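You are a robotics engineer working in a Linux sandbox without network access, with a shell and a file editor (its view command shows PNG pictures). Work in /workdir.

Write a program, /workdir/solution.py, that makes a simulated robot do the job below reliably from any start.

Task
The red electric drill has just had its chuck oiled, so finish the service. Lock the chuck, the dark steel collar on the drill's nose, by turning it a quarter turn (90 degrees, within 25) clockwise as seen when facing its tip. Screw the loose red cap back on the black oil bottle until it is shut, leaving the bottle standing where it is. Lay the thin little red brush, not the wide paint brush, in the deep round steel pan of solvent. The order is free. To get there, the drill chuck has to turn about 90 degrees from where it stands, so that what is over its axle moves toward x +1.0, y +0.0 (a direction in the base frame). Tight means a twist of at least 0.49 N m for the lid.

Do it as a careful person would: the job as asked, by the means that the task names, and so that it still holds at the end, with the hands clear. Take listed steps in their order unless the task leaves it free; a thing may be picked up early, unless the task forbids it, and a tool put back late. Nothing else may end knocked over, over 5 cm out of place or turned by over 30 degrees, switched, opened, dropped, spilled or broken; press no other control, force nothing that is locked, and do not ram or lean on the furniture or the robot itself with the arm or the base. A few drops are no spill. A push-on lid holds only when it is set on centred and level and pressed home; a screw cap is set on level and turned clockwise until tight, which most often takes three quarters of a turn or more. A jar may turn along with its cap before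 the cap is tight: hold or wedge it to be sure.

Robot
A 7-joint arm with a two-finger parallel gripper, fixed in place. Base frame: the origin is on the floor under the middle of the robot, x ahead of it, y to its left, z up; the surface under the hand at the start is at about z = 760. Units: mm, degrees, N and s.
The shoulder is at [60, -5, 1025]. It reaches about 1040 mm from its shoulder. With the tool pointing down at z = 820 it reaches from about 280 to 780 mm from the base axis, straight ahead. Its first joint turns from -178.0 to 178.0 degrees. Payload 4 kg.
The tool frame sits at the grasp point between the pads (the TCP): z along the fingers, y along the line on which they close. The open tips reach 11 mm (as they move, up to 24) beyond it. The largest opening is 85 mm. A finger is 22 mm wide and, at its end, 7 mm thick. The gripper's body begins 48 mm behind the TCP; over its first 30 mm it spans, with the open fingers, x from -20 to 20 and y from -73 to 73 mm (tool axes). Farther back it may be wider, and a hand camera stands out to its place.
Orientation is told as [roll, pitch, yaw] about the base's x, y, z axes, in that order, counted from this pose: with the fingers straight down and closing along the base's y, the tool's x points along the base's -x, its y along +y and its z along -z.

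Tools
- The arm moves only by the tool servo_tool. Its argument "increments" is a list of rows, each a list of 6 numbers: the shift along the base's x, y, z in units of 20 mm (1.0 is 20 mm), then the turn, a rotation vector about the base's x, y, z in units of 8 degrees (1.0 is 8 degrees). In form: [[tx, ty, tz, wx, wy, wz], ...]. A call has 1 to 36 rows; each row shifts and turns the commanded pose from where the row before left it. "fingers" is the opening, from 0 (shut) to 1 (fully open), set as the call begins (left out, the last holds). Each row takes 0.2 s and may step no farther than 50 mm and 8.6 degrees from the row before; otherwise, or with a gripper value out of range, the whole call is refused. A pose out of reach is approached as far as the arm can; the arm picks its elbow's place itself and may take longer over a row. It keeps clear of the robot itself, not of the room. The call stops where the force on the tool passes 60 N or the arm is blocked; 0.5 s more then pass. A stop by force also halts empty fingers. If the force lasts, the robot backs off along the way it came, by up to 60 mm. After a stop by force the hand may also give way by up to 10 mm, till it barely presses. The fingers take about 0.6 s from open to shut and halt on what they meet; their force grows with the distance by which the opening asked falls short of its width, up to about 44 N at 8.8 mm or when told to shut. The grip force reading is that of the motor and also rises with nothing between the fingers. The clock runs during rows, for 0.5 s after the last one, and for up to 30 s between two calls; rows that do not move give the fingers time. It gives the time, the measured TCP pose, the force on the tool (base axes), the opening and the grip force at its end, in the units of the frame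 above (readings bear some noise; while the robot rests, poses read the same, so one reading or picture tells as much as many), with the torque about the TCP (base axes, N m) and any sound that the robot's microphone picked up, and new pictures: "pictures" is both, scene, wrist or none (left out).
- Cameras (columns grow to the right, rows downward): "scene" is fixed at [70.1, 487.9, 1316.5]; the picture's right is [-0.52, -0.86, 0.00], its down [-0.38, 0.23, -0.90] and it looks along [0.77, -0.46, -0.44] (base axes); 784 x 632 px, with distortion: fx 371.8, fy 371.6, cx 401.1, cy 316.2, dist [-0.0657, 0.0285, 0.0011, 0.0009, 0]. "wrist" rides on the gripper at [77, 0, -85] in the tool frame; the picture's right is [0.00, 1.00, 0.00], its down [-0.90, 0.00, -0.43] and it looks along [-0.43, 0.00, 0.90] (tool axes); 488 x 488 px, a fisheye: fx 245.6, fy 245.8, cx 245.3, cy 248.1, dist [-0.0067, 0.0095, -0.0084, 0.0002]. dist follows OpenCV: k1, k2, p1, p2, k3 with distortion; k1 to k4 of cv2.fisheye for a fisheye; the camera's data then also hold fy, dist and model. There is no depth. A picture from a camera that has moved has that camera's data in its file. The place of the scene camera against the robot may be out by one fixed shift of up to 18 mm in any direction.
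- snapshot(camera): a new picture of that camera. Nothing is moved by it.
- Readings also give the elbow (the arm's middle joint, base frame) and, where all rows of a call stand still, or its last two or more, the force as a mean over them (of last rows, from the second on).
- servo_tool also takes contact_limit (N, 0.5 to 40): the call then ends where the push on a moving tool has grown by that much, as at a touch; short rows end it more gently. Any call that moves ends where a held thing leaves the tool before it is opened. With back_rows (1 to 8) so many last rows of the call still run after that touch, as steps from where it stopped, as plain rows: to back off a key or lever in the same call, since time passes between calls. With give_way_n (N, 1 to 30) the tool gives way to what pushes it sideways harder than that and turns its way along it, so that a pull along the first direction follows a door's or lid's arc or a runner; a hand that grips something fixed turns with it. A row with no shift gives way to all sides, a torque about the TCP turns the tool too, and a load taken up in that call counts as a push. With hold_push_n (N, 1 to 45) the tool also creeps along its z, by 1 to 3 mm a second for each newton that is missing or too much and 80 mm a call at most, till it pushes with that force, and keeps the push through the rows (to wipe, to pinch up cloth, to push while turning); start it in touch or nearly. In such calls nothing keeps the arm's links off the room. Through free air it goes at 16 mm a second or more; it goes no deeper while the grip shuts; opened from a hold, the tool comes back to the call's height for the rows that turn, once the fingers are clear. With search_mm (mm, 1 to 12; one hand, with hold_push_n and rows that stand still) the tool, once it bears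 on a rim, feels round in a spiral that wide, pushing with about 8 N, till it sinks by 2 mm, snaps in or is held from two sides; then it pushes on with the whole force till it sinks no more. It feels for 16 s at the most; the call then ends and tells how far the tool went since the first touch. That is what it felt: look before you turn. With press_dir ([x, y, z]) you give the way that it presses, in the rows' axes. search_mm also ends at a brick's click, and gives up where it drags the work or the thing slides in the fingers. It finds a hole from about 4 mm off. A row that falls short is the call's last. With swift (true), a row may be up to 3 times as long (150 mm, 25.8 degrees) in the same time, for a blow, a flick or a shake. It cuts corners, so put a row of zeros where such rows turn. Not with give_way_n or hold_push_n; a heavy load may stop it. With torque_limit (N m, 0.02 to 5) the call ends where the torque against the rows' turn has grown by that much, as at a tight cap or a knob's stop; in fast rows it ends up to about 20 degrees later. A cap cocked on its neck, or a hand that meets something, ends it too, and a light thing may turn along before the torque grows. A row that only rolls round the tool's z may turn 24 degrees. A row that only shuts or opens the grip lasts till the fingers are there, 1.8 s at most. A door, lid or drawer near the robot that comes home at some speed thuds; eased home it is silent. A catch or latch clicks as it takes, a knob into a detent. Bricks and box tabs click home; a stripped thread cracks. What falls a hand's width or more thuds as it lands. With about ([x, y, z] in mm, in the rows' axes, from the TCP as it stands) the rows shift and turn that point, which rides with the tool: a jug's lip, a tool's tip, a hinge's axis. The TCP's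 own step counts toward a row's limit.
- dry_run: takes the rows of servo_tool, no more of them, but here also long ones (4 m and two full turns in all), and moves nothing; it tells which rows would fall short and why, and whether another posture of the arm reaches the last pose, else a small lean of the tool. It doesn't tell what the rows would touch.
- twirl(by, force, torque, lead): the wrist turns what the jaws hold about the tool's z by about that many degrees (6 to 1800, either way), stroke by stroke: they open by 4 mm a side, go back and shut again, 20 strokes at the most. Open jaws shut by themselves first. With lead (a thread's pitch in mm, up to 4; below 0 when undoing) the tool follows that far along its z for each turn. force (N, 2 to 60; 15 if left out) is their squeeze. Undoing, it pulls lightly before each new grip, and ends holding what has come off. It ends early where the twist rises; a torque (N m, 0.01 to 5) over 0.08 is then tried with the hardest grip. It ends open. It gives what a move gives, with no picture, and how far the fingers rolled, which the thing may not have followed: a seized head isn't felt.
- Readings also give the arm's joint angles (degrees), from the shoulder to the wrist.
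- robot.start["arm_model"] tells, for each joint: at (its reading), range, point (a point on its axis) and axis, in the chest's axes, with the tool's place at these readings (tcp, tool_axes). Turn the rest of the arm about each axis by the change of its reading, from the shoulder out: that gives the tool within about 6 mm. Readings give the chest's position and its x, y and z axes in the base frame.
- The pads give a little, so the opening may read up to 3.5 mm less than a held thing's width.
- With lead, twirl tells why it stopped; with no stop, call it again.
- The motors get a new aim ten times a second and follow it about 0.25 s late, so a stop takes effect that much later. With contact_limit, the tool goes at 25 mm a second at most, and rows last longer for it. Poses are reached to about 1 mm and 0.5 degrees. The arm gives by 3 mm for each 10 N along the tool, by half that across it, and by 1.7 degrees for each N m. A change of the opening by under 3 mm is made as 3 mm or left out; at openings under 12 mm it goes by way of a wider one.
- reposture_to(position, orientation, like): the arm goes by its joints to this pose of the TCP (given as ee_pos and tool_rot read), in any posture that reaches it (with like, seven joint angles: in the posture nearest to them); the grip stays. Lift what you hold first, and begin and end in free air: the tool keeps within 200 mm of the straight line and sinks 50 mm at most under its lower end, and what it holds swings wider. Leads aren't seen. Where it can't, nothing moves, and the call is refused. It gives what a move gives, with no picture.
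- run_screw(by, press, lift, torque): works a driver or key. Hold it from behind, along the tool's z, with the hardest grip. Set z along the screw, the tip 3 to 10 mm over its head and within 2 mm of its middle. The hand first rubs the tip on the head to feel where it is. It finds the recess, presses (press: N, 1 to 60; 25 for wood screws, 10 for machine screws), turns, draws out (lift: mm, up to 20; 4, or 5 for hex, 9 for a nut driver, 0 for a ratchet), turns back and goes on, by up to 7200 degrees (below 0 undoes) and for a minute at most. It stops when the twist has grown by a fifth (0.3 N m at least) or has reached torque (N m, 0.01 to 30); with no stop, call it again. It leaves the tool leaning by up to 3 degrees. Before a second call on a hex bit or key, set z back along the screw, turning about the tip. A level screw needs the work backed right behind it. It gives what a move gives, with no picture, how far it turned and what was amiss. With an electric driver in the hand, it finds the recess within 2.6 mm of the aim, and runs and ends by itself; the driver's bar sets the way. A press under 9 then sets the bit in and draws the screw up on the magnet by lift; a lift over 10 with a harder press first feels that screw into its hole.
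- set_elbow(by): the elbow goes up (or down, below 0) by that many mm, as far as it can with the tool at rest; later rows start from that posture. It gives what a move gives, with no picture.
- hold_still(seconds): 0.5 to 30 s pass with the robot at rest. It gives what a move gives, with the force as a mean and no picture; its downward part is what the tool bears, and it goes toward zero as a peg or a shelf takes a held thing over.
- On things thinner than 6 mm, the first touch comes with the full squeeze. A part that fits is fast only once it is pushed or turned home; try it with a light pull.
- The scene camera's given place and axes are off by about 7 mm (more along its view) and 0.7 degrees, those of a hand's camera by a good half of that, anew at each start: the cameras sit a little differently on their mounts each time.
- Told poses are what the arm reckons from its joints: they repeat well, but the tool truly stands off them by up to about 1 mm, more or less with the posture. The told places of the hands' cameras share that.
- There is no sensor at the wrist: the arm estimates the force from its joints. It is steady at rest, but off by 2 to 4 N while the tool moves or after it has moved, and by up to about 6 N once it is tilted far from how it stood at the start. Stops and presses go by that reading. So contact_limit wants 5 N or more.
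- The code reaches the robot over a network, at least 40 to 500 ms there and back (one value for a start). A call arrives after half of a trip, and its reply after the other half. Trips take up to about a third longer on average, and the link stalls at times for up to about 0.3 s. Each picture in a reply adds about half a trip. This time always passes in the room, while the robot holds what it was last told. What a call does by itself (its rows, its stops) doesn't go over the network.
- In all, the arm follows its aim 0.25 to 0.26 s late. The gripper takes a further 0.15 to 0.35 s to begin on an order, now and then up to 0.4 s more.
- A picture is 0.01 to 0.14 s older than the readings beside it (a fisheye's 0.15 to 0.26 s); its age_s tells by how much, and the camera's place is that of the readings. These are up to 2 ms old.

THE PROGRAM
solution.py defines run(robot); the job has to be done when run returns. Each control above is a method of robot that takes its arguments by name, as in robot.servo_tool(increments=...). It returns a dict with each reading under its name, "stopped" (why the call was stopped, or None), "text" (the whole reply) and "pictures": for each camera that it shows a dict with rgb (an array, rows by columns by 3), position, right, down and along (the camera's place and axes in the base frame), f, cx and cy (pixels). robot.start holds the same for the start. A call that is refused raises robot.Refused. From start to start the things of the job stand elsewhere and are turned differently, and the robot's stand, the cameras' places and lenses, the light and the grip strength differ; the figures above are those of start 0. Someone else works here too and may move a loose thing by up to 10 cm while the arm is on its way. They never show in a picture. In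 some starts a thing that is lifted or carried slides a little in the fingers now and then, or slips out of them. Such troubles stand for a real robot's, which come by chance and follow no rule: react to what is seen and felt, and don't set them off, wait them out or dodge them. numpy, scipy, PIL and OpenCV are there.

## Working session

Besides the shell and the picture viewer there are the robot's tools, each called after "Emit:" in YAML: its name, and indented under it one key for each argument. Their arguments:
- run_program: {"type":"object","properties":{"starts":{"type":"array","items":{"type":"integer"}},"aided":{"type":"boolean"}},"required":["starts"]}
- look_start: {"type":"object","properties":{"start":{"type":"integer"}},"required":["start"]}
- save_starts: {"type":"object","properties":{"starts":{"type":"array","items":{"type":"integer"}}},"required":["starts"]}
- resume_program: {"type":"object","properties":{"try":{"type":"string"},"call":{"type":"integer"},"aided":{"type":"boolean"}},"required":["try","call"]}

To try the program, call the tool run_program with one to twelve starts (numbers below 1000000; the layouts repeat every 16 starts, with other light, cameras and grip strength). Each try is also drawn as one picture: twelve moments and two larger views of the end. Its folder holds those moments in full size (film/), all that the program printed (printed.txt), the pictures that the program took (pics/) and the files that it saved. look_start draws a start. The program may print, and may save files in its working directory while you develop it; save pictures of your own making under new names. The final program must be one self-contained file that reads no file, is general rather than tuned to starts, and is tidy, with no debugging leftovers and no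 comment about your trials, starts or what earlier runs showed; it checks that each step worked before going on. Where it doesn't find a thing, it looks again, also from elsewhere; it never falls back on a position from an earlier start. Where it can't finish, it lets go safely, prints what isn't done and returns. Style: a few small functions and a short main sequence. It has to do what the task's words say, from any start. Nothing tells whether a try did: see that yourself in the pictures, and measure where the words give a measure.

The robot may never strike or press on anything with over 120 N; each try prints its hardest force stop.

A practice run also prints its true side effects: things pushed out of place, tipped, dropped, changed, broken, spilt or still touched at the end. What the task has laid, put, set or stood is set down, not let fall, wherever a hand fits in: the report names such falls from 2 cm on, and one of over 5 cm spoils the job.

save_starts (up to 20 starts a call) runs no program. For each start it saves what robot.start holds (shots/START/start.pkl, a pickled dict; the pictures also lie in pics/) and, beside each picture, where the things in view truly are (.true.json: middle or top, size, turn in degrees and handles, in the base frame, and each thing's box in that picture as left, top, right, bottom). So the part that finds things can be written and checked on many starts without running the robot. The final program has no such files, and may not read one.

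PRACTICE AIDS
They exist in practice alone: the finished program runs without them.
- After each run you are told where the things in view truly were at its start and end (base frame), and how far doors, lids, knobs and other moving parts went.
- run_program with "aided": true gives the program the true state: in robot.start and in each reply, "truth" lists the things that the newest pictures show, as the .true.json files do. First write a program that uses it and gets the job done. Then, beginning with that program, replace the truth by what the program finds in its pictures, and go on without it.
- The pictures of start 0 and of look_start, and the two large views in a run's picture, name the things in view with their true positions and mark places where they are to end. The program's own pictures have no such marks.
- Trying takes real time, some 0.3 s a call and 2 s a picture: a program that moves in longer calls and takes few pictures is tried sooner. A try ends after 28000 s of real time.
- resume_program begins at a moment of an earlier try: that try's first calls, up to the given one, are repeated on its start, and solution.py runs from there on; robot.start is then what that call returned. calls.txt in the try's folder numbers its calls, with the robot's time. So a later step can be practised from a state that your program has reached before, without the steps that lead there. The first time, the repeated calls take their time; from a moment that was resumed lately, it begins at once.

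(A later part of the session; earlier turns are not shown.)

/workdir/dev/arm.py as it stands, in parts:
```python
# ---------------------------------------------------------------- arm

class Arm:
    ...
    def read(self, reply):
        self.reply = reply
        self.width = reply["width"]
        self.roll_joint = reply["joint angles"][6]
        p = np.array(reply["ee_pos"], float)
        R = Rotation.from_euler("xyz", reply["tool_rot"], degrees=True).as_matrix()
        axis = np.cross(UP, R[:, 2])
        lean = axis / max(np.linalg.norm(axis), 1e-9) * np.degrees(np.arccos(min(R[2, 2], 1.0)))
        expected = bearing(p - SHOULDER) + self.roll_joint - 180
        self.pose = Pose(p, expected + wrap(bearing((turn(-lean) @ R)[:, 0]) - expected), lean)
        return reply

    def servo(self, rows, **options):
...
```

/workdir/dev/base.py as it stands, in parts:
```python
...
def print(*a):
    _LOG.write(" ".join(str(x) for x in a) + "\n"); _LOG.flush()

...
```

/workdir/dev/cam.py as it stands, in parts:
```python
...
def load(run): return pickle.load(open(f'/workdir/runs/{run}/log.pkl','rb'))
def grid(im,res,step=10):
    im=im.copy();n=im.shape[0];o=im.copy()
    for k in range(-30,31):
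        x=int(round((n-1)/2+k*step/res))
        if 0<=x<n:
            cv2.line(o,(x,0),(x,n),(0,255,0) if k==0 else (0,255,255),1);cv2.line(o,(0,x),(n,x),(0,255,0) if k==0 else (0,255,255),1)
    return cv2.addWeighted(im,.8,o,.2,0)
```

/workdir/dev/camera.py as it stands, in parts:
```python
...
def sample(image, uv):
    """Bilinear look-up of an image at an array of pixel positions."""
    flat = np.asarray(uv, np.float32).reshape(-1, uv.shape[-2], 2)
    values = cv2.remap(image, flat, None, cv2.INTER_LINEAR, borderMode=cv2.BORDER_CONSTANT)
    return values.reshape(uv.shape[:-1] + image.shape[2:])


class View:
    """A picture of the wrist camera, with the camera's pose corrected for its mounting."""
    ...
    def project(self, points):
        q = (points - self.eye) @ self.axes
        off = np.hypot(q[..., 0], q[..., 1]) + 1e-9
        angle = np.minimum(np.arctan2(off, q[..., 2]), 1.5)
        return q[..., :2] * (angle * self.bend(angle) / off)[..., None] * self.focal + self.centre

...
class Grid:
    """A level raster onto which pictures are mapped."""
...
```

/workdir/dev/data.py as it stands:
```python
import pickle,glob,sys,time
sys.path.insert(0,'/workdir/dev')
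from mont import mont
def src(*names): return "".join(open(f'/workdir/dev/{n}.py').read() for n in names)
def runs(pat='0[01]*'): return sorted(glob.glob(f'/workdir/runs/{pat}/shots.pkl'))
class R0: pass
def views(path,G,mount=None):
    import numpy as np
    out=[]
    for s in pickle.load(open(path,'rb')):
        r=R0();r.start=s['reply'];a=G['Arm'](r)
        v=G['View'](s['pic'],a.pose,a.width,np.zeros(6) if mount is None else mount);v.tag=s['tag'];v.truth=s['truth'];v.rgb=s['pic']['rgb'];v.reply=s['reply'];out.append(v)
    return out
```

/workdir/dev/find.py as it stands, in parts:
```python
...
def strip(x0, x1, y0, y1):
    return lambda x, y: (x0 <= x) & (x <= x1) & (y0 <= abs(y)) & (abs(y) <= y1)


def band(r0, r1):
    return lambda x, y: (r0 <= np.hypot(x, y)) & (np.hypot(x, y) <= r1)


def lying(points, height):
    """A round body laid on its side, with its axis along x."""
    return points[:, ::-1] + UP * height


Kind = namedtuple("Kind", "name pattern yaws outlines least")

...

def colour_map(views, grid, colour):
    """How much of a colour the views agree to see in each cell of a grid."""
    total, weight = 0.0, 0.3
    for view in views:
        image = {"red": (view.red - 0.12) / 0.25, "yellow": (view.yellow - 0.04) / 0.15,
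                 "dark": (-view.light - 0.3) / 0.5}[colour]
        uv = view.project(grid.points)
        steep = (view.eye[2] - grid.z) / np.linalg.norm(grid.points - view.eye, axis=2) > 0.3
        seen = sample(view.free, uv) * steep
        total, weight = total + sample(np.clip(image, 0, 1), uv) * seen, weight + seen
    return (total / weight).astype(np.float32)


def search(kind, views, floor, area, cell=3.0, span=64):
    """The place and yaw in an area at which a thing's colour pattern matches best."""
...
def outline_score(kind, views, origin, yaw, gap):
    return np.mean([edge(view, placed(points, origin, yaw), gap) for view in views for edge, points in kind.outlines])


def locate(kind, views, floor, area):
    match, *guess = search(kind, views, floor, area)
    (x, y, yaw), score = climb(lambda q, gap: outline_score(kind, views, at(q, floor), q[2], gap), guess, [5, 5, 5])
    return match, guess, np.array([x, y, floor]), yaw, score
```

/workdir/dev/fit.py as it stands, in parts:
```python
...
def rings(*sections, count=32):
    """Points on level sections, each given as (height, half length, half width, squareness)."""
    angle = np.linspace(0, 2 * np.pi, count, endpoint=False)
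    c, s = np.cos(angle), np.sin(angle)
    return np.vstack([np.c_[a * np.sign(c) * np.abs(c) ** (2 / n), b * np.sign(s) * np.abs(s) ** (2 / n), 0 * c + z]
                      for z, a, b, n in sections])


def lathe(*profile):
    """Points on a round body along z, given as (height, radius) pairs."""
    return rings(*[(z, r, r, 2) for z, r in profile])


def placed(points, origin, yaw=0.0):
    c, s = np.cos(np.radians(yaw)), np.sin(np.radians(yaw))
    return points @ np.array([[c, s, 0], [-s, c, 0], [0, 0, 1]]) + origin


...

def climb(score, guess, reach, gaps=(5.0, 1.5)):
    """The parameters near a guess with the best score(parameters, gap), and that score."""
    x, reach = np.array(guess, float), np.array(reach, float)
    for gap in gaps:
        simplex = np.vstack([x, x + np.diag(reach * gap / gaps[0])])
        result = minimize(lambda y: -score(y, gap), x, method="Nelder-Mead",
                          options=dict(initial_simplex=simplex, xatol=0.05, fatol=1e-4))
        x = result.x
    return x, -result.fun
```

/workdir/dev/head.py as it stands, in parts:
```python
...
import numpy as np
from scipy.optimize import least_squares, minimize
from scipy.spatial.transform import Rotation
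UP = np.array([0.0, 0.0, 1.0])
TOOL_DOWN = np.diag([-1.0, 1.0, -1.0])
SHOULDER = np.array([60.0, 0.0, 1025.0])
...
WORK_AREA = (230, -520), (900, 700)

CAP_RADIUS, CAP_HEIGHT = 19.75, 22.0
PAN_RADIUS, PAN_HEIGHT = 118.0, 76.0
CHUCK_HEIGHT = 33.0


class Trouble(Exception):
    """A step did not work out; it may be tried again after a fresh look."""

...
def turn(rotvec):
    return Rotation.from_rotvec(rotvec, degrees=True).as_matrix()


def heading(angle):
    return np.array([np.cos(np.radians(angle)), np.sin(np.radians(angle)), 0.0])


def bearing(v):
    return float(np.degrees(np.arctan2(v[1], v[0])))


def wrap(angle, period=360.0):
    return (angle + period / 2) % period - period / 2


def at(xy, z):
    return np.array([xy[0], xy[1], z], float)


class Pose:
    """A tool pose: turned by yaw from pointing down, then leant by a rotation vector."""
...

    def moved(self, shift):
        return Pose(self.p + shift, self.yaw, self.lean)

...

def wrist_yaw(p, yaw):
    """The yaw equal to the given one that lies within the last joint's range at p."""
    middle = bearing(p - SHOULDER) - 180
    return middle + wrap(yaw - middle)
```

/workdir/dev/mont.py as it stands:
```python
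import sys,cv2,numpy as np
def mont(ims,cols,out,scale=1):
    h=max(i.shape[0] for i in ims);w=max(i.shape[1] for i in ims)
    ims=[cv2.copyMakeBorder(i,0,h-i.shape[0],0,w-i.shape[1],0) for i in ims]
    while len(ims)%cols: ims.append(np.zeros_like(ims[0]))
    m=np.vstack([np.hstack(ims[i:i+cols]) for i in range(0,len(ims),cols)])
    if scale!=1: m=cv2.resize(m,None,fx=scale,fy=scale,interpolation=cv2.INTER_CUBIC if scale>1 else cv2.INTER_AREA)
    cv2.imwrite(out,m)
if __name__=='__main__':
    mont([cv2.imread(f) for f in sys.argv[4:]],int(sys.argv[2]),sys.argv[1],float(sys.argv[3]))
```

```bash
cd /workdir && python3 - <<'E'
s=open('/workdir/dev/find.py').read()
a=s.index('Kind = named');b=s.index('def colour_map')
s=s[:a]+'''# A kind of thing: its pattern of (colour, height, region, weight) as seen from above, the
# yaws to try, how far off that match may be, and its outlines as (kind of edge, points).
Kind = namedtuple("Kind", "name pattern yaws doubt outlines")

CAP_SHAPE = lathe((0, CAP_RADIUS), (CAP_HEIGHT, CAP_RADIUS))
CAP = Kind("cap", [("red", 11, band(0, 16), 1), ("red", 11, band(32, 44), -3)], [0], (8, 8, 1),
           [(redder_inside, CAP_SHAPE)])
BRUSH = Kind("brush", [("red", 5, strip(-81, 39, 0, 4), 1), ("red", 5, strip(-81, 39, 13, 22), -3),
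                       ("yellow", 5, strip(60, 80, 0, 6), 0.5), ("yellow", 5, strip(60, 80, 14, 22), -0.5),
                       ("dark", 5, strip(60, 80, 0, 6), 0.1)], range(0, 360, 6), (8, 8, 6),
             [(redder_inside, lying(lathe((-81, 5), (39, 5)), 5))])
PAN = Kind("pan", [("yellow", 31, band(0, 100), 1), ("yellow", 31, band(110, 135), -1)], [0], (20, 20, 1),
           [(any_edge, lathe((PAN_HEIGHT, PAN_RADIUS)))])
BOTTLE = Kind("bottle", [("dark", z, strip(-50, 50, 0, 22), 0.25) for z in (15, 80, 145)]
              + [("dark", 205, band(0, 16), 0.25), ("dark", 145, band(85, 115), -0.5), ("yellow", 80, band(0, 30), -1)],
              range(0, 180, 15), (25, 25, 90),
              [(darker_inside, rings((0, 58, 27, 4.5), (152, 58, 27, 4.5), (211, 16.6, 16.6, 2)))])
CHUCK = Kind("chuck", [("red", 33, strip(50, 210, 0, 38), 1), ("red", 33, strip(-40, 34, 0, 60), -1),
                       ("red", 33, strip(40, 105, 42, 65), -1), ("dark", 33, strip(-25, 38, 0, 13), 0.3)],
             range(0, 360, 8), (30, 30, 15),
             [(darker_inside, lying(lathe((-36, 3), (-17, 15.6), (-10, 18), (12, 17), (40, 21)), CHUCK_HEIGHT)),
              (redder_inside, lying(lathe((47, 27), (80, 30), (108, 38), (204, 38)), CHUCK_HEIGHT))])


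'''+s[b:]
a=s.index('def locate')
s=s[:a]+'''def locate(kind, views, floor, area):
    match, *guess = search(kind, views, floor, area)
    (x, y, yaw), score = best_fit(lambda q, gap: outline_score(kind, views, at(q, floor), q[2], gap), guess, kind.doubt)
    return match, guess, np.array([x, y, floor]), yaw, score


'''
open('/workdir/dev/find.py','w').write(s)
s=open('/workdir/dev/fit.py').read()
s+='''def best_fit(score, guess, doubt):
    """The parameters within some doubt of a guess with the best score(parameters, gap), and that score."""
    guess, doubt = np.array(guess, float), np.array(doubt, float)
    x = differential_evolution(lambda y: -score(y, 4.0), list(zip(guess - doubt, guess + doubt)), popsize=12,
                               maxiter=25, tol=0.02, seed=0, polish=False).x
    result = minimize(lambda y: -score(y, 1.5), x, method="Nelder-Mead",
                      options=dict(initial_simplex=np.vstack([x, x + np.eye(len(x))]), xatol=0.05, fatol=1e-4))
    return result.x, -result.fun


'''
open('/workdir/dev/fit.py','w').write(s)
s=open('/workdir/dev/head.py').read()
s=s.replace('import least_squares','import differential_evolution, least_squares')
open('/workdir/dev/head.py','w').write(s)
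E
cat > /tmp/v.py <<'E'
import sys; sys.path.insert(0,'/workdir/dev')
from data import *
exec(src('head','arm','camera','fit','find'))
cal=pickle.load(open('/workdir/dev/cal.pkl','rb'))
N={"drill chuck":(CHUCK,[[13],[14]]),"motor oil bottle":(BOTTLE,[[9],[10,12]]),"small grease brush":(BRUSH,[[6]]),"parts wash pan":(PAN,[[7]]),"lid":(CAP,[[8]])}
D=[(p,views(p,globals(),cal[p][0])) for p in runs()]
for n in sys.argv[1:]:
  n=[k for k in N if n in k][0];k,sets=N[n];print(n)
  for p,V in D:
    T=V[-1].truth;out=p.split('/')[-2][9:].ljust(3);t=time.time()
    for W in [V[:6]]+[[V[i] for i in s] for s in sets]:
        m,g,q,yaw,sc=locate(k,W,cal[p][1],WORK_AREA)
        c=np.array(T[n]['centre'][:2]);ty=T[n].get('yaw',90);per=180 if k is BOTTLE else 360
        out+="|| m %.2f g %3.0f %3.0f %3.0f | %4.1f %4.1f %4.1f sc %.2f"%(m,*(g[:2]-c),wrap(g[2]-ty,per),*(q[:2]-c),wrap(yaw-ty,per),sc)
    print(out,"%.1f"%(time.time()-t))
E
python3 /tmp/v.py chuck brush > /tmp/o1 & python3 /tmp/v.py bottle pan lid > /tmp/o2; wait; cat /tmp/o1 /tmp/o2
```

```text
drill chuck
7  || m 0.75 g  11   8   6 |  0.6 -0.6 -0.3 sc 0.29|| m 0.68 g  14 -10   6 |  0.6 -1.1 -1.9 sc 0.29|| m 0.70 g   2  -1  -2 |  0.6 -1.1 -0.3 sc 0.31 3.0
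0  || m 0.77 g   9   2   6 |  2.0  1.7 -0.5 sc 0.24|| m 0.68 g  15 -10   6 |  2.1 -1.4 -2.0 sc 0.28|| m 0.72 g   3  -1  -2 |  1.5 -0.8 -0.2 sc 0.29 3.1
1  || m 0.76 g   9   8   6 |  0.6  3.8 -0.5 sc 0.23|| m 0.68 g   3  -7  -2 |  0.2  0.5 -1.7 sc 0.28|| m 0.70 g   0   2  -2 | -0.3  0.2 -0.1 sc 0.29 3.1
10 || m 0.74 g  11  10   6 |  0.9  3.4  0.0 sc 0.25|| m 0.67 g  14 -11   6 |  1.7 -1.2 -1.8 sc 0.25|| m 0.69 g   2  -2  -2 |  1.0 -0.4 -0.1 sc 0.27 2.8
11 || m 0.76 g   8   8   6 | -0.8  1.9  0.0 sc 0.26|| m 0.68 g  11 -10   6 | -0.2  0.0 -1.7 sc 0.27|| m 0.70 g   2  -1  -2 |  0.0 -0.0  0.0 sc 0.28 2.9
12 || m 0.62 g  20  12  14 | -6.7 14.9 -2.6 sc 0.13|| m 0.68 g   2  -9  -2 | -1.7  0.6 -1.7 sc 0.26|| m 0.70 g  14   3   6 | -1.1  1.1 -0.4 sc 0.27 3.3
13 || m 0.74 g   9   5   6 | -0.1  0.5 -0.4 sc 0.23|| m 0.69 g   3 -10  -2 | -0.1 -2.0 -1.9 sc 0.27|| m 0.72 g   3  -1  -2 |  0.4 -1.0 -0.3 sc 0.28 3.2
14 || m 0.71 g   9   7   6 | -6.1 14.6 -3.2 sc 0.17|| m 0.72 g   3  -8  -2 |  0.1  0.1 -1.9 sc 0.30|| m 0.74 g   3   1  -2 |  0.3  0.0 -0.1 sc 0.31 2.8
15 || m 0.81 g   4   2   6 | -1.2  3.6 -0.8 sc 0.20|| m 0.69 g   1  -7  -2 | -1.5  0.1 -1.9 sc 0.27|| m 0.72 g   1  -1  -2 | -1.1  1.2 -0.2 sc 0.28 2.7
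3  || m 0.76 g   9  10   6 | -1.3  4.2 -0.6 sc 0.24|| m 0.71 g   3  -8  -2 | -0.5 -1.4 -1.7 sc 0.31|| m 0.74 g   0  -2  -2 | -0.9 -0.7 -0.3 sc 0.33 2.9
5  || m 0.68 g  11  14   6 |  0.5  4.0 -0.3 sc 0.22|| m 0.67 g  14  -7   6 |  0.6  0.3 -1.9 sc 0.25|| m 0.69 g   2  -1  -2 |  0.2  0.4 -1.2 sc 0.25 2.6
6  || m 0.82 g   9   4   6 |  1.0  2.3 -0.5 sc 0.27|| m 0.69 g   3 -11  -2 |  2.1 -2.0 -1.9 sc 0.30|| m 0.72 g   3  -2  -2 |  1.4 -2.0 -0.1 sc 0.33 2.9
9  || m 0.78 g   7   3   6 |  0.8  2.4 -0.9 sc 0.24|| m 0.69 g   4  -9  -2 | -0.1  0.3 -1.9 sc 0.30|| m 0.72 g   1   0  -2 |  0.2 -0.3 -0.2 sc 0.34 2.8
small grease brush
7  || m 0.94 g   0  -3   0 | -0.6 -0.8 -0.4 sc 0.33|| m 1.04 g   0  -3   0 |  0.1 -1.2 -0.4 sc 0.48 2.4
0  || m 0.97 g   3  -1  -1 |  0.7  0.2  0.1 sc 0.43|| m 0.91 g   0  -1  -1 | -0.0  0.1 -0.3 sc 0.42 2.4
1  || m 0.84 g  -2   2  -2 |  0.5  2.2 -0.4 sc 0.34|| m 0.93 g   1   2  -2 |  0.3  1.2  0.0 sc 0.44 2.3
10 || m 0.90 g   0   1   1 | -0.1  1.5  0.5 sc 0.30|| m 0.96 g   0   1   1 |  0.7  0.0  0.3 sc 0.45 2.3
11 || m 0.87 g  -1  -1  -2 | -0.2  0.4 -0.3 sc 0.43|| m 0.88 g  -1   2  -2 | -1.1  1.2  0.0 sc 0.43 2.4
12 || m 0.82 g   2  -1  -2 | -0.5  1.2 -0.0 sc 0.31|| m 0.73 g   5 -40 178 |  5.6 -40.3 179.6 sc 0.43 2.3
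13 || m 0.88 g   2  -2  -2 |  0.3 -1.4  0.5 sc 0.42|| m 0.74 g  -1   1  -2 | -1.3 -0.6  0.4 sc 0.48 2.3
14 || m 0.90 g   0   2   1 | -1.2  1.4 -0.2 sc 0.29|| m 0.90 g   0  -1   1 | -1.2  0.6 -0.4 sc 0.44 2.2
15 || m 0.90 g  -1   3   3 | -0.9  1.8  0.5 sc 0.42|| m 0.97 g  -1   0   3 | -0.3  0.4  0.4 sc 0.46 2.2
3  || m 0.99 g   0   1   0 | -0.9  0.8  0.1 sc 0.43|| m 0.84 g  -3  -2   0 | -1.9 -0.1  0.1 sc 0.46 2.2
5  || m 0.85 g  -1   1   1 | -0.7  1.7  0.7 sc 0.21|| m 0.98 g  -1   1   1 | -0.1  0.5  0.3 sc 0.37 2.2
6  || m 0.96 g   1  -1   1 | -0.8 -0.2  0.1 sc 0.28|| m 0.92 g  -2   2   1 | -1.6 -0.3  0.5 sc 0.50 3.0
9  || m 0.94 g  -1  -1  -2 |  0.1  1.5  0.1 sc 0.46|| m 1.05 g   2   2  -2 |  0.2  1.2  0.2 sc 0.46 3.9
motor oil bottle
7  || m 0.61 g   1  -5   9 |  0.5 -0.8 -0.1 sc 0.35|| m 0.64 g  -2   4   9 | -1.0 -2.6 -1.0 sc 0.38|| m 0.64 g   4  -5   9 |  0.3 -0.7 -0.9 sc 0.47 2.3
0  || m 0.68 g   3  -6  -1 |  1.8  0.7 -0.4 sc 0.38|| m 0.64 g   0   6  -1 | -0.1 -1.7 -1.7 sc 0.45|| m 0.68 g   3  -6  -1 |  0.8 -0.6 -1.1 sc 0.46 2.3
1  || m 0.67 g   2  -3  12 | -0.0  1.2 -1.7 sc 0.39|| m 0.70 g   2   6  -3 |  0.1  0.0 -1.5 sc 0.47|| m 0.70 g   5  -9  12 |  0.3  1.0  1.5 sc 0.35 2.2
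10 || m 0.66 g   4  -4  -2 |  0.5  0.9 -0.4 sc 0.39|| m 0.67 g  -2   5  13 |  0.5  0.3  3.6 sc 0.32|| m 0.68 g  -2  -4  -2 |  0.5  0.8 -1.3 sc 0.37 2.1
11 || m 0.63 g   6  -3  12 | -0.7  0.1  0.1 sc 0.37|| m 0.63 g   0   6  -3 | -1.2 -0.8 -5.4 sc 0.39|| m 0.66 g   3  -9  12 | -0.1  0.9 -0.2 sc 0.43 2.1
12 || m 0.58 g   4   8  75 | -0.5  1.3  0.0 sc 0.37|| m 0.71 g  -2   5   0 | -0.1  0.5 -1.5 sc 0.35|| m 0.64 g   4  -7  15 |  0.2  1.1  2.7 sc 0.32 2.0
13 || m 0.68 g   0 -10   0 | -0.3 -0.5  0.4 sc 0.40|| m 0.65 g  -3   2  15 |  0.5 -2.2 -0.1 sc 0.42|| m 0.69 g   0  -4   0 |  0.1 -0.7 -0.4 sc 0.45 2.1
14 || m 0.66 g   1 -11  -7 |  0.1  0.3 -2.4 sc 0.25|| m 0.71 g  -2   4   8 | -0.3 -0.1  2.9 sc 0.45|| m 0.63 g   1  -5  -7 |  0.8  0.3 -1.7 sc 0.32 2.2
15 || m 0.60 g   3   0  11 | -1.4  1.3  0.3 sc 0.33|| m 0.66 g   0   6  -4 | -1.3 -0.5 -3.5 sc 0.38|| m 0.66 g   3  -9  11 | -0.8  1.2  0.9 sc 0.44 2.2
3  || m 0.64 g   3  -6 -10 | -2.5  1.2  1.9 sc 0.30|| m 0.74 g  -3   3   5 | -0.6  1.1  0.3 sc 0.53|| m 0.66 g   3  -6 -10 | -0.2 -0.2 -1.9 sc 0.29 2.6
5  || m 0.64 g   2  -4  10 |  1.0  1.4 -2.7 sc 0.31|| m 0.69 g   8  17 -20 | -0.5  0.4 -1.6 sc 0.44|| m 0.65 g   5  -7  10 |  0.4  1.1 -0.5 sc 0.39 2.0
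6  || m 0.67 g  10  -8 -19 |  0.1 -0.4 -0.1 sc 0.50|| m 0.74 g   1   1  -4 |  0.0 -0.4 -0.2 sc 0.61|| m 0.65 g   4  -5  -4 |  1.2 -0.4  1.1 sc 0.34 2.1
9  || m 0.64 g   4  -7  -6 | -0.3  0.8 -0.2 sc 0.47|| m 0.74 g  -2   5  -6 | -0.1  0.8  1.2 sc 0.50|| m 0.66 g   1  -4  -6 |  0.8  0.3 -0.7 sc 0.39 2.0
parts wash pan
7  || m 0.62 g  -2   2  38 |  0.6 -2.1 38.8 sc 0.49|| m 0.23 g   1  -7  38 | -0.0 -2.3 40.2 sc 0.66 0.7
0  || m 0.59 g   0   0  24 |  1.1 -2.0 23.8 sc 0.40|| m 0.32 g   0  -6  24 |  1.0 -2.1 24.8 sc 0.58 0.7
1  || m 0.59 g   0   3  27 |  1.6 -0.0 27.8 sc 0.37|| m 0.32 g   0  -6  27 |  1.5 -1.1 28.1 sc 0.57 0.7
10 || m 0.61 g   0   3  33 |  2.7 -1.1 34.9 sc 0.33|| m 0.31 g   3  -6  33 |  2.4 -1.6 34.3 sc 0.52 0.7
11 || m 0.48 g  -4   2  -2 |  0.7 -1.0 -2.5 sc 0.52|| m 0.24 g  -1  -7  -2 |  0.6 -1.7 -1.5 sc 0.61 0.7
12 || m 0.64 g  -2   3 113 |  2.0 -1.0 115.3 sc 0.45|| m 0.36 g   1  -6 113 |  1.8 -1.9 112.8 sc 0.50 0.7
13 || m 0.52 g  -2   3 -100 |  0.0 -1.5 -100.5 sc 0.49|| m 0.24 g  -2  -6 -100 |  0.3 -1.9 -102.3 sc 0.58 0.6
14 || m 0.53 g  -3   1 159 |  1.0 -0.2 158.6 sc 0.47|| m 0.25 g   3  -5 159 |  1.1 -1.0 159.7 sc 0.53 0.7
15 || m 0.45 g  -3   2 170 | -0.1  1.0 169.7 sc 0.44|| m 0.26 g   0  -4 170 |  0.7 -0.0 167.6 sc 0.53 0.6
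3  || m 0.64 g   0   4 -174 | -0.0  0.4 -171.9 sc 0.30|| m 0.29 g  -3  -5 -174 |  0.5 -0.7 -174.6 sc 0.63 0.7
5  || m 0.66 g  -2   4  75 |  2.2 -0.7 75.4 sc 0.47|| m 0.33 g   1  -5  75 |  2.0 -2.5 76.7 sc 0.46 0.9
6  || m 0.44 g  -1   0 179 |  0.8 -0.8 -179.4 sc 0.52|| m 0.24 g   2  -6 179 |  0.8 -2.0 179.8 sc 0.58 0.8
9  || m 0.57 g  -3   2 148 |  0.8  0.4 149.4 sc 0.44|| m 0.31 g   0  -4 148 |  1.1 -0.9 150.1 sc 0.61 0.7
lid
7  || m 0.91 g   1   0  90 |  0.6 -1.0 91.7 sc 0.30|| m 0.77 g   1  -6  90 |  0.8  0.4 90.1 sc 0.56 0.5
0  || m 0.94 g   2  -3  90 |  1.2  0.4 90.2 sc 0.42|| m 0.77 g   2  -6  90 |  1.4  0.9 91.3 sc 0.56 0.5
1  || m 0.94 g  -1   0  90 | -0.1  1.9 89.9 sc 0.40|| m 0.77 g   2  -6  90 | -0.0  1.2 90.6 sc 0.55 0.5
10 || m 0.90 g   1   2  90 |  0.2  1.4 90.8 sc 0.24|| m 0.77 g   1   5  90 |  1.1  0.9 92.1 sc 0.50 0.4
11 || m 0.90 g   1  -3  90 | -1.0 -0.0 89.6 sc 0.30|| m 0.77 g   1  -6  90 | -0.0  0.8 90.4 sc 0.54 0.4
12 || m 0.83 g   1  -2  90 | -1.1  1.8 91.0 sc 0.23|| m 0.77 g  -2   1  90 | -0.8  1.3 90.3 sc 0.52 0.5
13 || m 0.94 g  -1   0  90 |  0.2 -1.1 91.3 sc 0.44|| m 0.77 g   2  -6  90 |  0.5 -0.0 89.9 sc 0.54 0.5
14 || m 0.94 g   2   2  90 | -0.3  1.0 91.4 sc 0.41|| m 0.77 g  -1  -4  90 |  0.3  1.3 89.4 sc 0.54 0.5
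15 || m 0.90 g  -3  -3  90 | -1.1  1.6 90.4 sc 0.44|| m 0.77 g   0  -6  90 | -0.8  1.0 91.5 sc 0.53 0.5
3  || m 0.94 g  -1   2  90 | -1.0  0.8 91.1 sc 0.44|| m 0.77 g  -1  -4  90 | -0.7 -0.3 90.0 sc 0.57 0.5
5  || m 0.89 g   1   0  90 | -0.2  1.8 91.2 sc 0.27|| m 0.77 g   1  -6  90 |  0.4  1.2 90.4 sc 0.54 0.5
6  || m 0.94 g   2  -1  90 |  0.6 -0.1 91.3 sc 0.45|| m 0.77 g   2  -4  90 |  1.1  0.3 89.8 sc 0.58 0.5
9  || m 0.90 g   0  -2  90 |  0.7  1.0 90.4 sc 0.43|| m 0.77 g   0  -2  90 |  0.2  0.9 91.1 sc 0.59 0.5
```

```bash
cd /workdir && cat > /tmp/v.py <<'E'
import sys; sys.path.insert(0,'/workdir/dev')
from data import *
exec(src('head','arm','camera','fit','find'))
cal=pickle.load(open('/workdir/dev/cal.pkl','rb'))
ims=[]
f=lambda a:np.dstack([(np.clip(a,0,1)*255).astype(np.uint8)]*3)
for s,i in (('12',6),('13',6),('7',7),('12',7)):
    p=[r for r in runs() if r.split('/')[-2].endswith('start'+s)][0]
    v=views(p,globals(),cal[p][0])[i]
    ims+=[(v.rgb[...,::-1]*(0.5+0.5*v.free[...,None])).astype(np.uint8),f(v.yellow/0.3)]
mont(ims,4,'/tmp/all.png',0.9)
E
python3 /tmp/v.py
```

```text
(no output)
```

View /tmp/all.png

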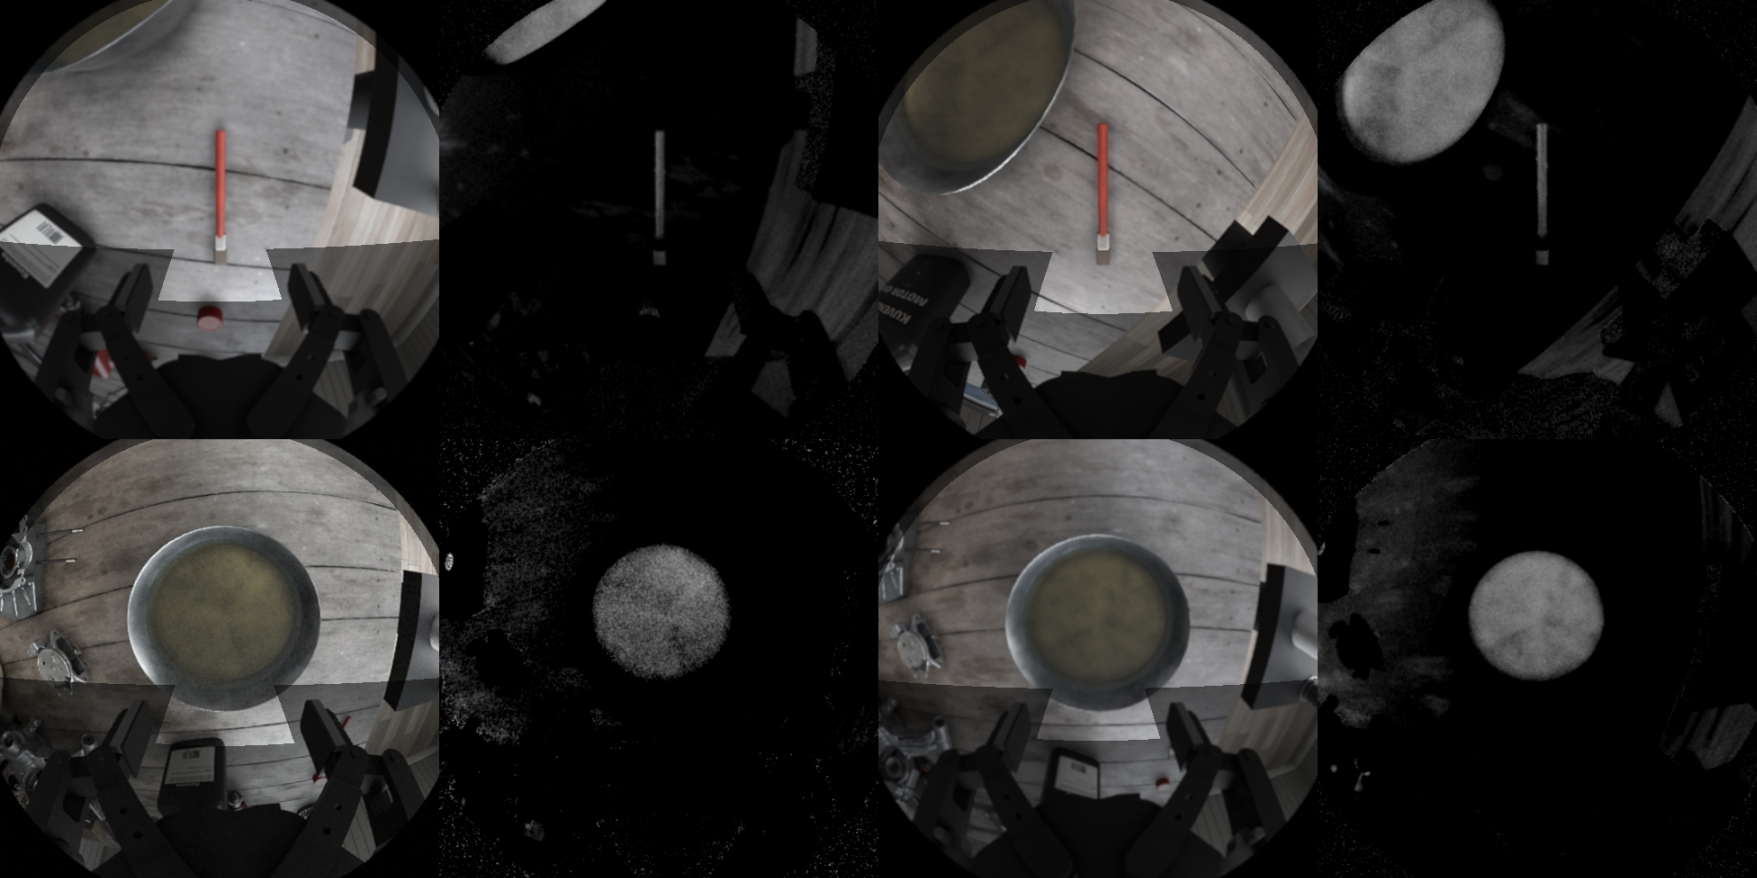

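```bash
cd /workdir && python3 - <<'E'
s=open('dev/head.py').read()
s=s.replace('''    def moved(self, shift):''','''    @staticmethod
    def of(p, R, yaw_hint):
        """The pose with these tool axes; of its equal yaws, the one nearest to the hint."""
        axis = np.cross(R[:, 2], UP)
        lean = axis / max(np.linalg.norm(axis), 1e-9) * np.degrees(np.arccos(min(-R[2, 2], 1.0)))
        return Pose(p, yaw_hint + wrap(bearing(-(turn(-lean) @ R)[:, 0]) - yaw_hint), lean)

    def turned(self, rotvec, about):
        return Pose.of(about + turn(rotvec) @ (self.p - about), turn(rotvec) @ self.R, self.yaw + rotvec[2])

    def moved(self, shift):''')
a=s.index('def wrist_yaw');b=s.index('# ---------------------------------------------------------------- arm')
s=s[:a]+'''def middle_yaw(p):
    """The yaw at which the last joint is in the middle of its range."""
    return bearing(p - SHOULDER) - 180


def wrist_yaw(p, yaw):
    """The yaw equal to the given one that lies within the last joint's range at p."""
    return middle_yaw(p) + wrap(yaw - middle_yaw(p))


def apart(a, b):
    """The level distance between two points."""
    return float(np.hypot(a[0] - b[0], a[1] - b[1]))


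'''+s[b:]
s=s.replace('''CAP_RADIUS, CAP_HEIGHT = 19.75, 22.0
PAN_RADIUS, PAN_HEIGHT = 118.0, 76.0
CHUCK_HEIGHT = 33.0
''','''CAP_RADIUS, CAP_HEIGHT = 19.75, 22.0
CAP_HOLD = 25.5             # from the TCP down to the rim of a cap that is held
NECK_RADIUS, NECK_HEIGHT = 16.6, 211.0
CAP_SEAT = 204.0            # height of the cap's rim when it sits on the neck
PAN_RADIUS, PAN_HEIGHT = 118.0, 76.0
CHUCK_HEIGHT = 33.0
''')
open('dev/head.py','w').write(s)
s=open('dev/arm.py').read()
a=s.index('        self.roll_joint');b=s.index('        return reply\n')
s=s[:a]+'''        p = np.array(reply["ee_pos"], float)
        R = Rotation.from_euler("xyz", reply["tool_rot"], degrees=True).as_matrix() @ TOOL_DOWN
        self.pose = Pose.of(p, R, middle_yaw(p) + reply["joint angles"][6])
'''+s[b:]
open('dev/arm.py','w').write(s)
s=open('dev/fit.py').read()
a=s.index('def climb');b=s.index('def best_fit')
s=s[:a]+s[b:]
open('dev/fit.py','w').write(s)
E
cat > dev/find.py <<'E'
# ---------------------------------------------------------------- finding things

def strip(x0, x1, y0, y1):
    return lambda x, y: (x0 <= x) & (x <= x1) & (y0 <= abs(y)) & (abs(y) <= y1)


def band(r0, r1):
    return lambda x, y: (r0 <= np.hypot(x, y)) & (np.hypot(x, y) <= r1)


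def lying(points, height):
    """A round body laid on its side, with its axis along x."""
    return points[:, ::-1] + UP * height


Place = namedtuple("Place", "p yaw")

# pattern: (colour, height, region, weight) as seen from above, tried at each of the yaws
# doubt: how far off in x, y and yaw the pattern's match may be
# outlines: (kind of edge, points) for the exact fit
# least: the scores of pattern and outlines under which the thing counts as not found
# solids: (from x, to x, half width, corner radius, height) to keep the hand away from
Kind = namedtuple("Kind", "name pattern yaws doubt outlines least solids")

CAP_SHAPE = lathe((0, CAP_RADIUS), (CAP_HEIGHT, CAP_RADIUS))
NECK_SHAPE = lathe((0, NECK_RADIUS))
BRUSH_HEAD = lying(lathe((60, 7), (101, 8)), 5)

CAP = Kind(
    "cap",
    [("red", 11, band(0, 16), 1), ("red", 11, band(32, 44), -3)],
    [0], (8, 8, 1), [(redder_inside, CAP_SHAPE)], (0.3, 0.12), [(-20, 20, 20, 20, CAP_HEIGHT)])
BRUSH = Kind(
    "brush",
    [("red", 5, strip(-60, 60, 0, 4), 1), ("red", 5, strip(-60, 60, 13, 22), -3)],
    range(0, 180, 6), (8, 8, 6), [(redder_inside, lying(lathe((-60, 5), (60, 5)), 5))], (0.25, 0.1),
    [(-101, 101, 8, 0, 10)])
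PAN = Kind(
    "pan",
    [("yellow", 31, band(0, 90), 1), ("yellow", 31, band(110, 135), -1)],
    [0], (20, 20, 1), [(any_edge, lathe((PAN_HEIGHT, PAN_RADIUS)))], (0.2, 0.2),
    [(-120, 120, 120, 120, PAN_HEIGHT)])
BOTTLE = Kind(
    "bottle",
    [("dark", z, strip(-50, 50, 0, 22), 0.25) for z in (15, 80, 145)]
    + [("dark", 205, band(0, 16), 0.25), ("dark", 145, band(85, 115), -0.5), ("yellow", 80, band(0, 30), -1)],
    range(0, 180, 15), (25, 25, 90),
    [(darker_inside, rings((0, 58, 27, 4.5), (152, 58, 27, 4.5), (NECK_HEIGHT, NECK_RADIUS, NECK_RADIUS, 2)))],
    (0.3, 0.17), [(-59, 59, 29, 18, 170), (-42, 42, 25, 20, 195), (-20, 20, 20, 20, 228)])
CHUCK = Kind(
    "chuck",
    [("red", 33, strip(50, 210, 0, 38), 1), ("red", 33, strip(-40, 34, 0, 60), -1),
     ("red", 33, strip(40, 105, 42, 65), -1), ("dark", 33, strip(-25, 38, 0, 13), 0.3)],
    range(0, 360, 8), (30, 30, 15),
    [(darker_inside, lying(lathe((-36, 3), (-17, 15.6), (-10, 18), (12, 17), (40, 21)), CHUCK_HEIGHT)),
     (redder_inside, lying(lathe((47, 27), (80, 30), (108, 38), (204, 38)), CHUCK_HEIGHT))],
    (0.4, 0.1), [(42, 100, 30, 0, 62), (100, 206, 42, 0, 67), (130, 200, 145, 0, 55)])
KINDS = [BOTTLE, CAP, CHUCK, PAN, BRUSH]


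def colour_map(views, grid, colour):
    """How much of a colour the views agree to see in each cell of a grid."""
    total, weight = 0.0, 0.3
    for view in views:
        image = {"red": (view.red - 0.12) / 0.25, "yellow": (view.yellow - 0.04) / 0.1,
                 "dark": (-view.light - 0.3) / 0.5}[colour]
        uv = view.project(grid.points)
        steep = (view.eye[2] - grid.z) / np.linalg.norm(grid.points - view.eye, axis=2) > 0.3
        seen = sample(view.free, uv) * steep
        total, weight = total + sample(np.clip(image, 0, 1), uv) * seen, weight + seen
    return (total / weight).astype(np.float32)


def search(kind, views, floor, area, cell=3.0, span=72):
    """The score, x, y and yaw of the best match of a thing's colour pattern in an area."""
    low, high = np.array(area[0]) - cell * span, np.array(area[1]) + cell * span
    maps = {(colour, z): colour_map(views, Grid(low, high, cell, floor + z), colour)
            for colour, z, _, _ in kind.pattern}
    x, y = np.meshgrid(*[np.arange(-span, span + 1) * cell] * 2)
    best = []
    for yaw in kind.yaws:
        c, s, _ = heading(yaw)
        match = 0.0
        for colour, z, region, weight in kind.pattern:
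            mask = region(c * x + s * y, c * y - s * x).astype(np.float32)
            match = match + weight * cv2.matchTemplate(maps[colour, z], mask, cv2.TM_CCORR) / mask.sum()
        _, peak, _, cells = cv2.minMaxLoc(match)
        best.append((peak, *(np.array(area[0]) + np.array(cells) * cell), yaw))
    return max(best)


def outline_score(outlines, views, origin, yaw=0.0, gap=1.5):
    return np.mean([edge(view, placed(points, origin, yaw), gap) for view in views for edge, points in outlines])


def locate(kind, views, floor, area):
    """The place of a thing as some views show it, or None."""
    match, *guess = search(kind, views, floor, area)
    fit, score = best_fit(lambda q, gap: outline_score(kind.outlines, views, at(q, floor), q[2], gap),
                          guess, kind.doubt)
    LOG("locate", kind.name, len(views), np.round(fit, 1), round(match, 2), round(score, 2))
    return Place(at(fit, floor), fit[2]) if match > kind.least[0] and score > kind.least[1] else None


def around(p, radius):
    return p[:2] - radius, p[:2] + radius


E
cat > /tmp/v.py <<'E'
import sys; sys.path.insert(0,'/workdir/dev')
from data import *
exec(src('head','arm','camera','fit','find'))
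L=[]
def LOG(*a): L.append(a)
cal=pickle.load(open('/workdir/dev/cal.pkl','rb'))
N={"drill chuck":(CHUCK,[[14]]),"motor oil bottle":(BOTTLE,[[9]]),"small grease brush":(BRUSH,[[6]]),"parts wash pan":(PAN,[[7]]),"lid":(CAP,[[8]])}
D=[(p,views(p,globals(),cal[p][0])) for p in runs()]
def erased(v,k,c,yaw,s):
    m=np.zeros(v.rgb.shape[:2],np.uint8)
    for x0,x1,hw,r,top in k.solids+([(-40,45,22,0,56)] if k is CHUCK else []):
        P=np.array([[x,y,z] for x in np.linspace(x0-6,x1+6,6) for y in np.linspace(-hw-6,hw+6,4) for z in (0,top+4)])
        cv2.fillConvexPoly(m,cv2.convexHull(v.project(placed(P,at(c,760),yaw)).astype(np.int32)),1)
    pic=dict(s['pic']);rgb=pic['rgb'].copy();rgb[(m>0)&(v.free>0)]=np.median(rgb[v.free>0],axis=0);pic['rgb']=rgb
    w=View(pic,v.tool,v.opening,np.zeros(6));w.eye,w.axes=v.eye,v.axes;return w
for n in sys.argv[1:]:
  n=[k for k in N if n in k][0];k,sets=N[n];print(n);res=[];heads=[]
  for p,V in D:
    S=pickle.load(open(p,'rb'))
    T=V[-1].truth;c=np.array(T[n]['centre']);ty=T[n].get('yaw',90);row=[]
    for idx,area in [(range(6),WORK_AREA)]+[(s,around(c,130)) for s in sets]:
        W=[V[i] for i in idx]
        pl=locate(k,W,cal[p][1],area);row+=L[-1][-2:]
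        if k is BRUSH: heads.append([outline_score([(any_edge,BRUSH_HEAD)],W,pl.p,ty+d,2) for d in (0,180)])
        locate(k,[erased(V[i],k,c,ty,S[i]) for i in idx],cal[p][1],area);row+=L[-1][-2:]
    res.append(row)
  res=np.array(res);np.set_printoptions(precision=2,suppress=True)
  print(' survey true min',res[:,0:2].min(0),'false max',res[:,2:4].max(0),' close true min',res[:,4:6].min(0),'false max',res[:,6:8].max(0))
  if heads: print(np.array(heads).reshape(-1,4))
E
python3 /tmp/v.py chuck brush > /tmp/o1 & python3 /tmp/v.py bottle pan lid > /tmp/o2; wait; cat /tmp/o1 /tmp/o2
```

```text
Traceback (most recent call last):
  File "<stdin>", line 13, in <module>
ValueError: substring not found
Traceback (most recent call last):
  File "/tmp/v.py", line 3, in <module>
    exec(src('head','arm','camera','fit','find'))
    ~~~~^^^^^^^^^^^^^^^^^^^^^^^^^^^^^^^^^^^^^^^^^
  File "<string>", line 392, in <module>
NameError: name 'NECK_RADIUS' is not defined. Did you mean: 'CAP_RADIUS'?
Traceback (most recent call last):
  File "/tmp/v.py", line 3, in <module>
    exec(src('head','arm','camera','fit','find'))
    ~~~~^^^^^^^^^^^^^^^^^^^^^^^^^^^^^^^^^^^^^^^^^
  File "<string>", line 392, in <module>
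NameError: name 'NECK_RADIUS' is not defined. Did you mean: 'CAP_RADIUS'?
```

```bash
cd /workdir && python3 - <<'E'
s=open('dev/head.py').read()
s=s.replace('''    def moved(self, shift):''','''    @staticmethod
    def of(p, R, yaw_hint):
        """The pose with these tool axes; of its equal yaws, the one nearest to the hint."""
        axis = np.cross(R[:, 2], UP)
        lean = axis / max(np.linalg.norm(axis), 1e-9) * np.degrees(np.arccos(min(-R[2, 2], 1.0)))
        return Pose(p, yaw_hint + wrap(bearing(-(turn(-lean) @ R)[:, 0]) - yaw_hint), lean)

    def turned(self, rotvec, about):
        return Pose.of(about + turn(rotvec) @ (self.p - about), turn(rotvec) @ self.R, self.yaw + rotvec[2])

    def moved(self, shift):''')
a=s.index('def wrist_yaw')
s=s[:a]+'''def middle_yaw(p):
    """The yaw at which the last joint is in the middle of its range."""
    return bearing(p - SHOULDER) - 180


def wrist_yaw(p, yaw):
    """The yaw equal to the given one that lies within the last joint's range at p."""
    return middle_yaw(p) + wrap(yaw - middle_yaw(p))


def apart(a, b):
    """The level distance between two points."""
    return float(np.hypot(a[0] - b[0], a[1] - b[1]))


'''
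s=s.replace('''CAP_RADIUS, CAP_HEIGHT = 19.75, 22.0
PAN_RADIUS, PAN_HEIGHT = 118.0, 76.0
CHUCK_HEIGHT = 33.0
''','''CAP_RADIUS, CAP_HEIGHT = 19.75, 22.0
CAP_HOLD = 25.5             # from the TCP down to the rim of a cap that is held
NECK_RADIUS, NECK_HEIGHT = 16.6, 211.0
CAP_SEAT = 204.0            # height of the cap's rim when it sits on the neck
PAN_RADIUS, PAN_HEIGHT = 118.0, 76.0
CHUCK_HEIGHT = 33.0
''')
open('dev/head.py','w').write(s)
s=open('dev/arm.py').read()
a=s.index('        self.roll_joint');b=s.index('        return reply\n')
s=s[:a]+'''        p = np.array(reply["ee_pos"], float)
        R = Rotation.from_euler("xyz", reply["tool_rot"], degrees=True).as_matrix() @ TOOL_DOWN
        self.pose = Pose.of(p, R, middle_yaw(p) + reply["joint angles"][6])
'''+s[b:]
open('dev/arm.py','w').write(s)
s=open('dev/fit.py').read()
a=s.index('def climb');b=s.index('def best_fit')
s=s[:a]+s[b:]
open('dev/fit.py','w').write(s)
E
python3 /tmp/v.py chuck brush > /tmp/o1 & python3 /tmp/v.py bottle pan lid > /tmp/o2; wait; cat /tmp/o1 /tmp/o2
```

```text
drill chuck
 survey true min [0.63 0.13] false max [0.34 0.13]  close true min [0.68 0.25] false max [0.26 0.15]
small grease brush
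 survey true min [0.74 0.21] false max [0.09 0.19]  close true min [0.7  0.37] false max [0.09 0.07]
[[0.23 0.11 0.37 0.08]
 [0.4  0.09 0.39 0.07]
 [0.25 0.22 0.57 0.27]
 [0.36 0.09 0.41 0.11]
 [0.41 0.07 0.31 0.06]
 [0.19 0.07 0.31 0.07]
 [0.5  0.09 0.38 0.08]
 [0.28 0.06 0.35 0.06]
 [0.4  0.1  0.32 0.14]
 [0.47 0.16 0.49 0.11]
 [0.32 0.04 0.39 0.06]
 [0.25 0.05 0.32 0.08]
 [0.41 0.07 0.32 0.09]]
motor oil bottle
 survey true min [0.58 0.25] false max [0.38 0.12]  close true min [0.64 0.32] false max [0.2  0.13]
parts wash pan
 survey true min [0.74 0.3 ] false max [0.1 0.1]  close true min [0.41 0.46] false max [0.   0.17]
lid
 survey true min [0.83 0.23] false max [0.55 0.27]  close true min [0.77 0.5 ] false max [0.38 0.1 ]
```

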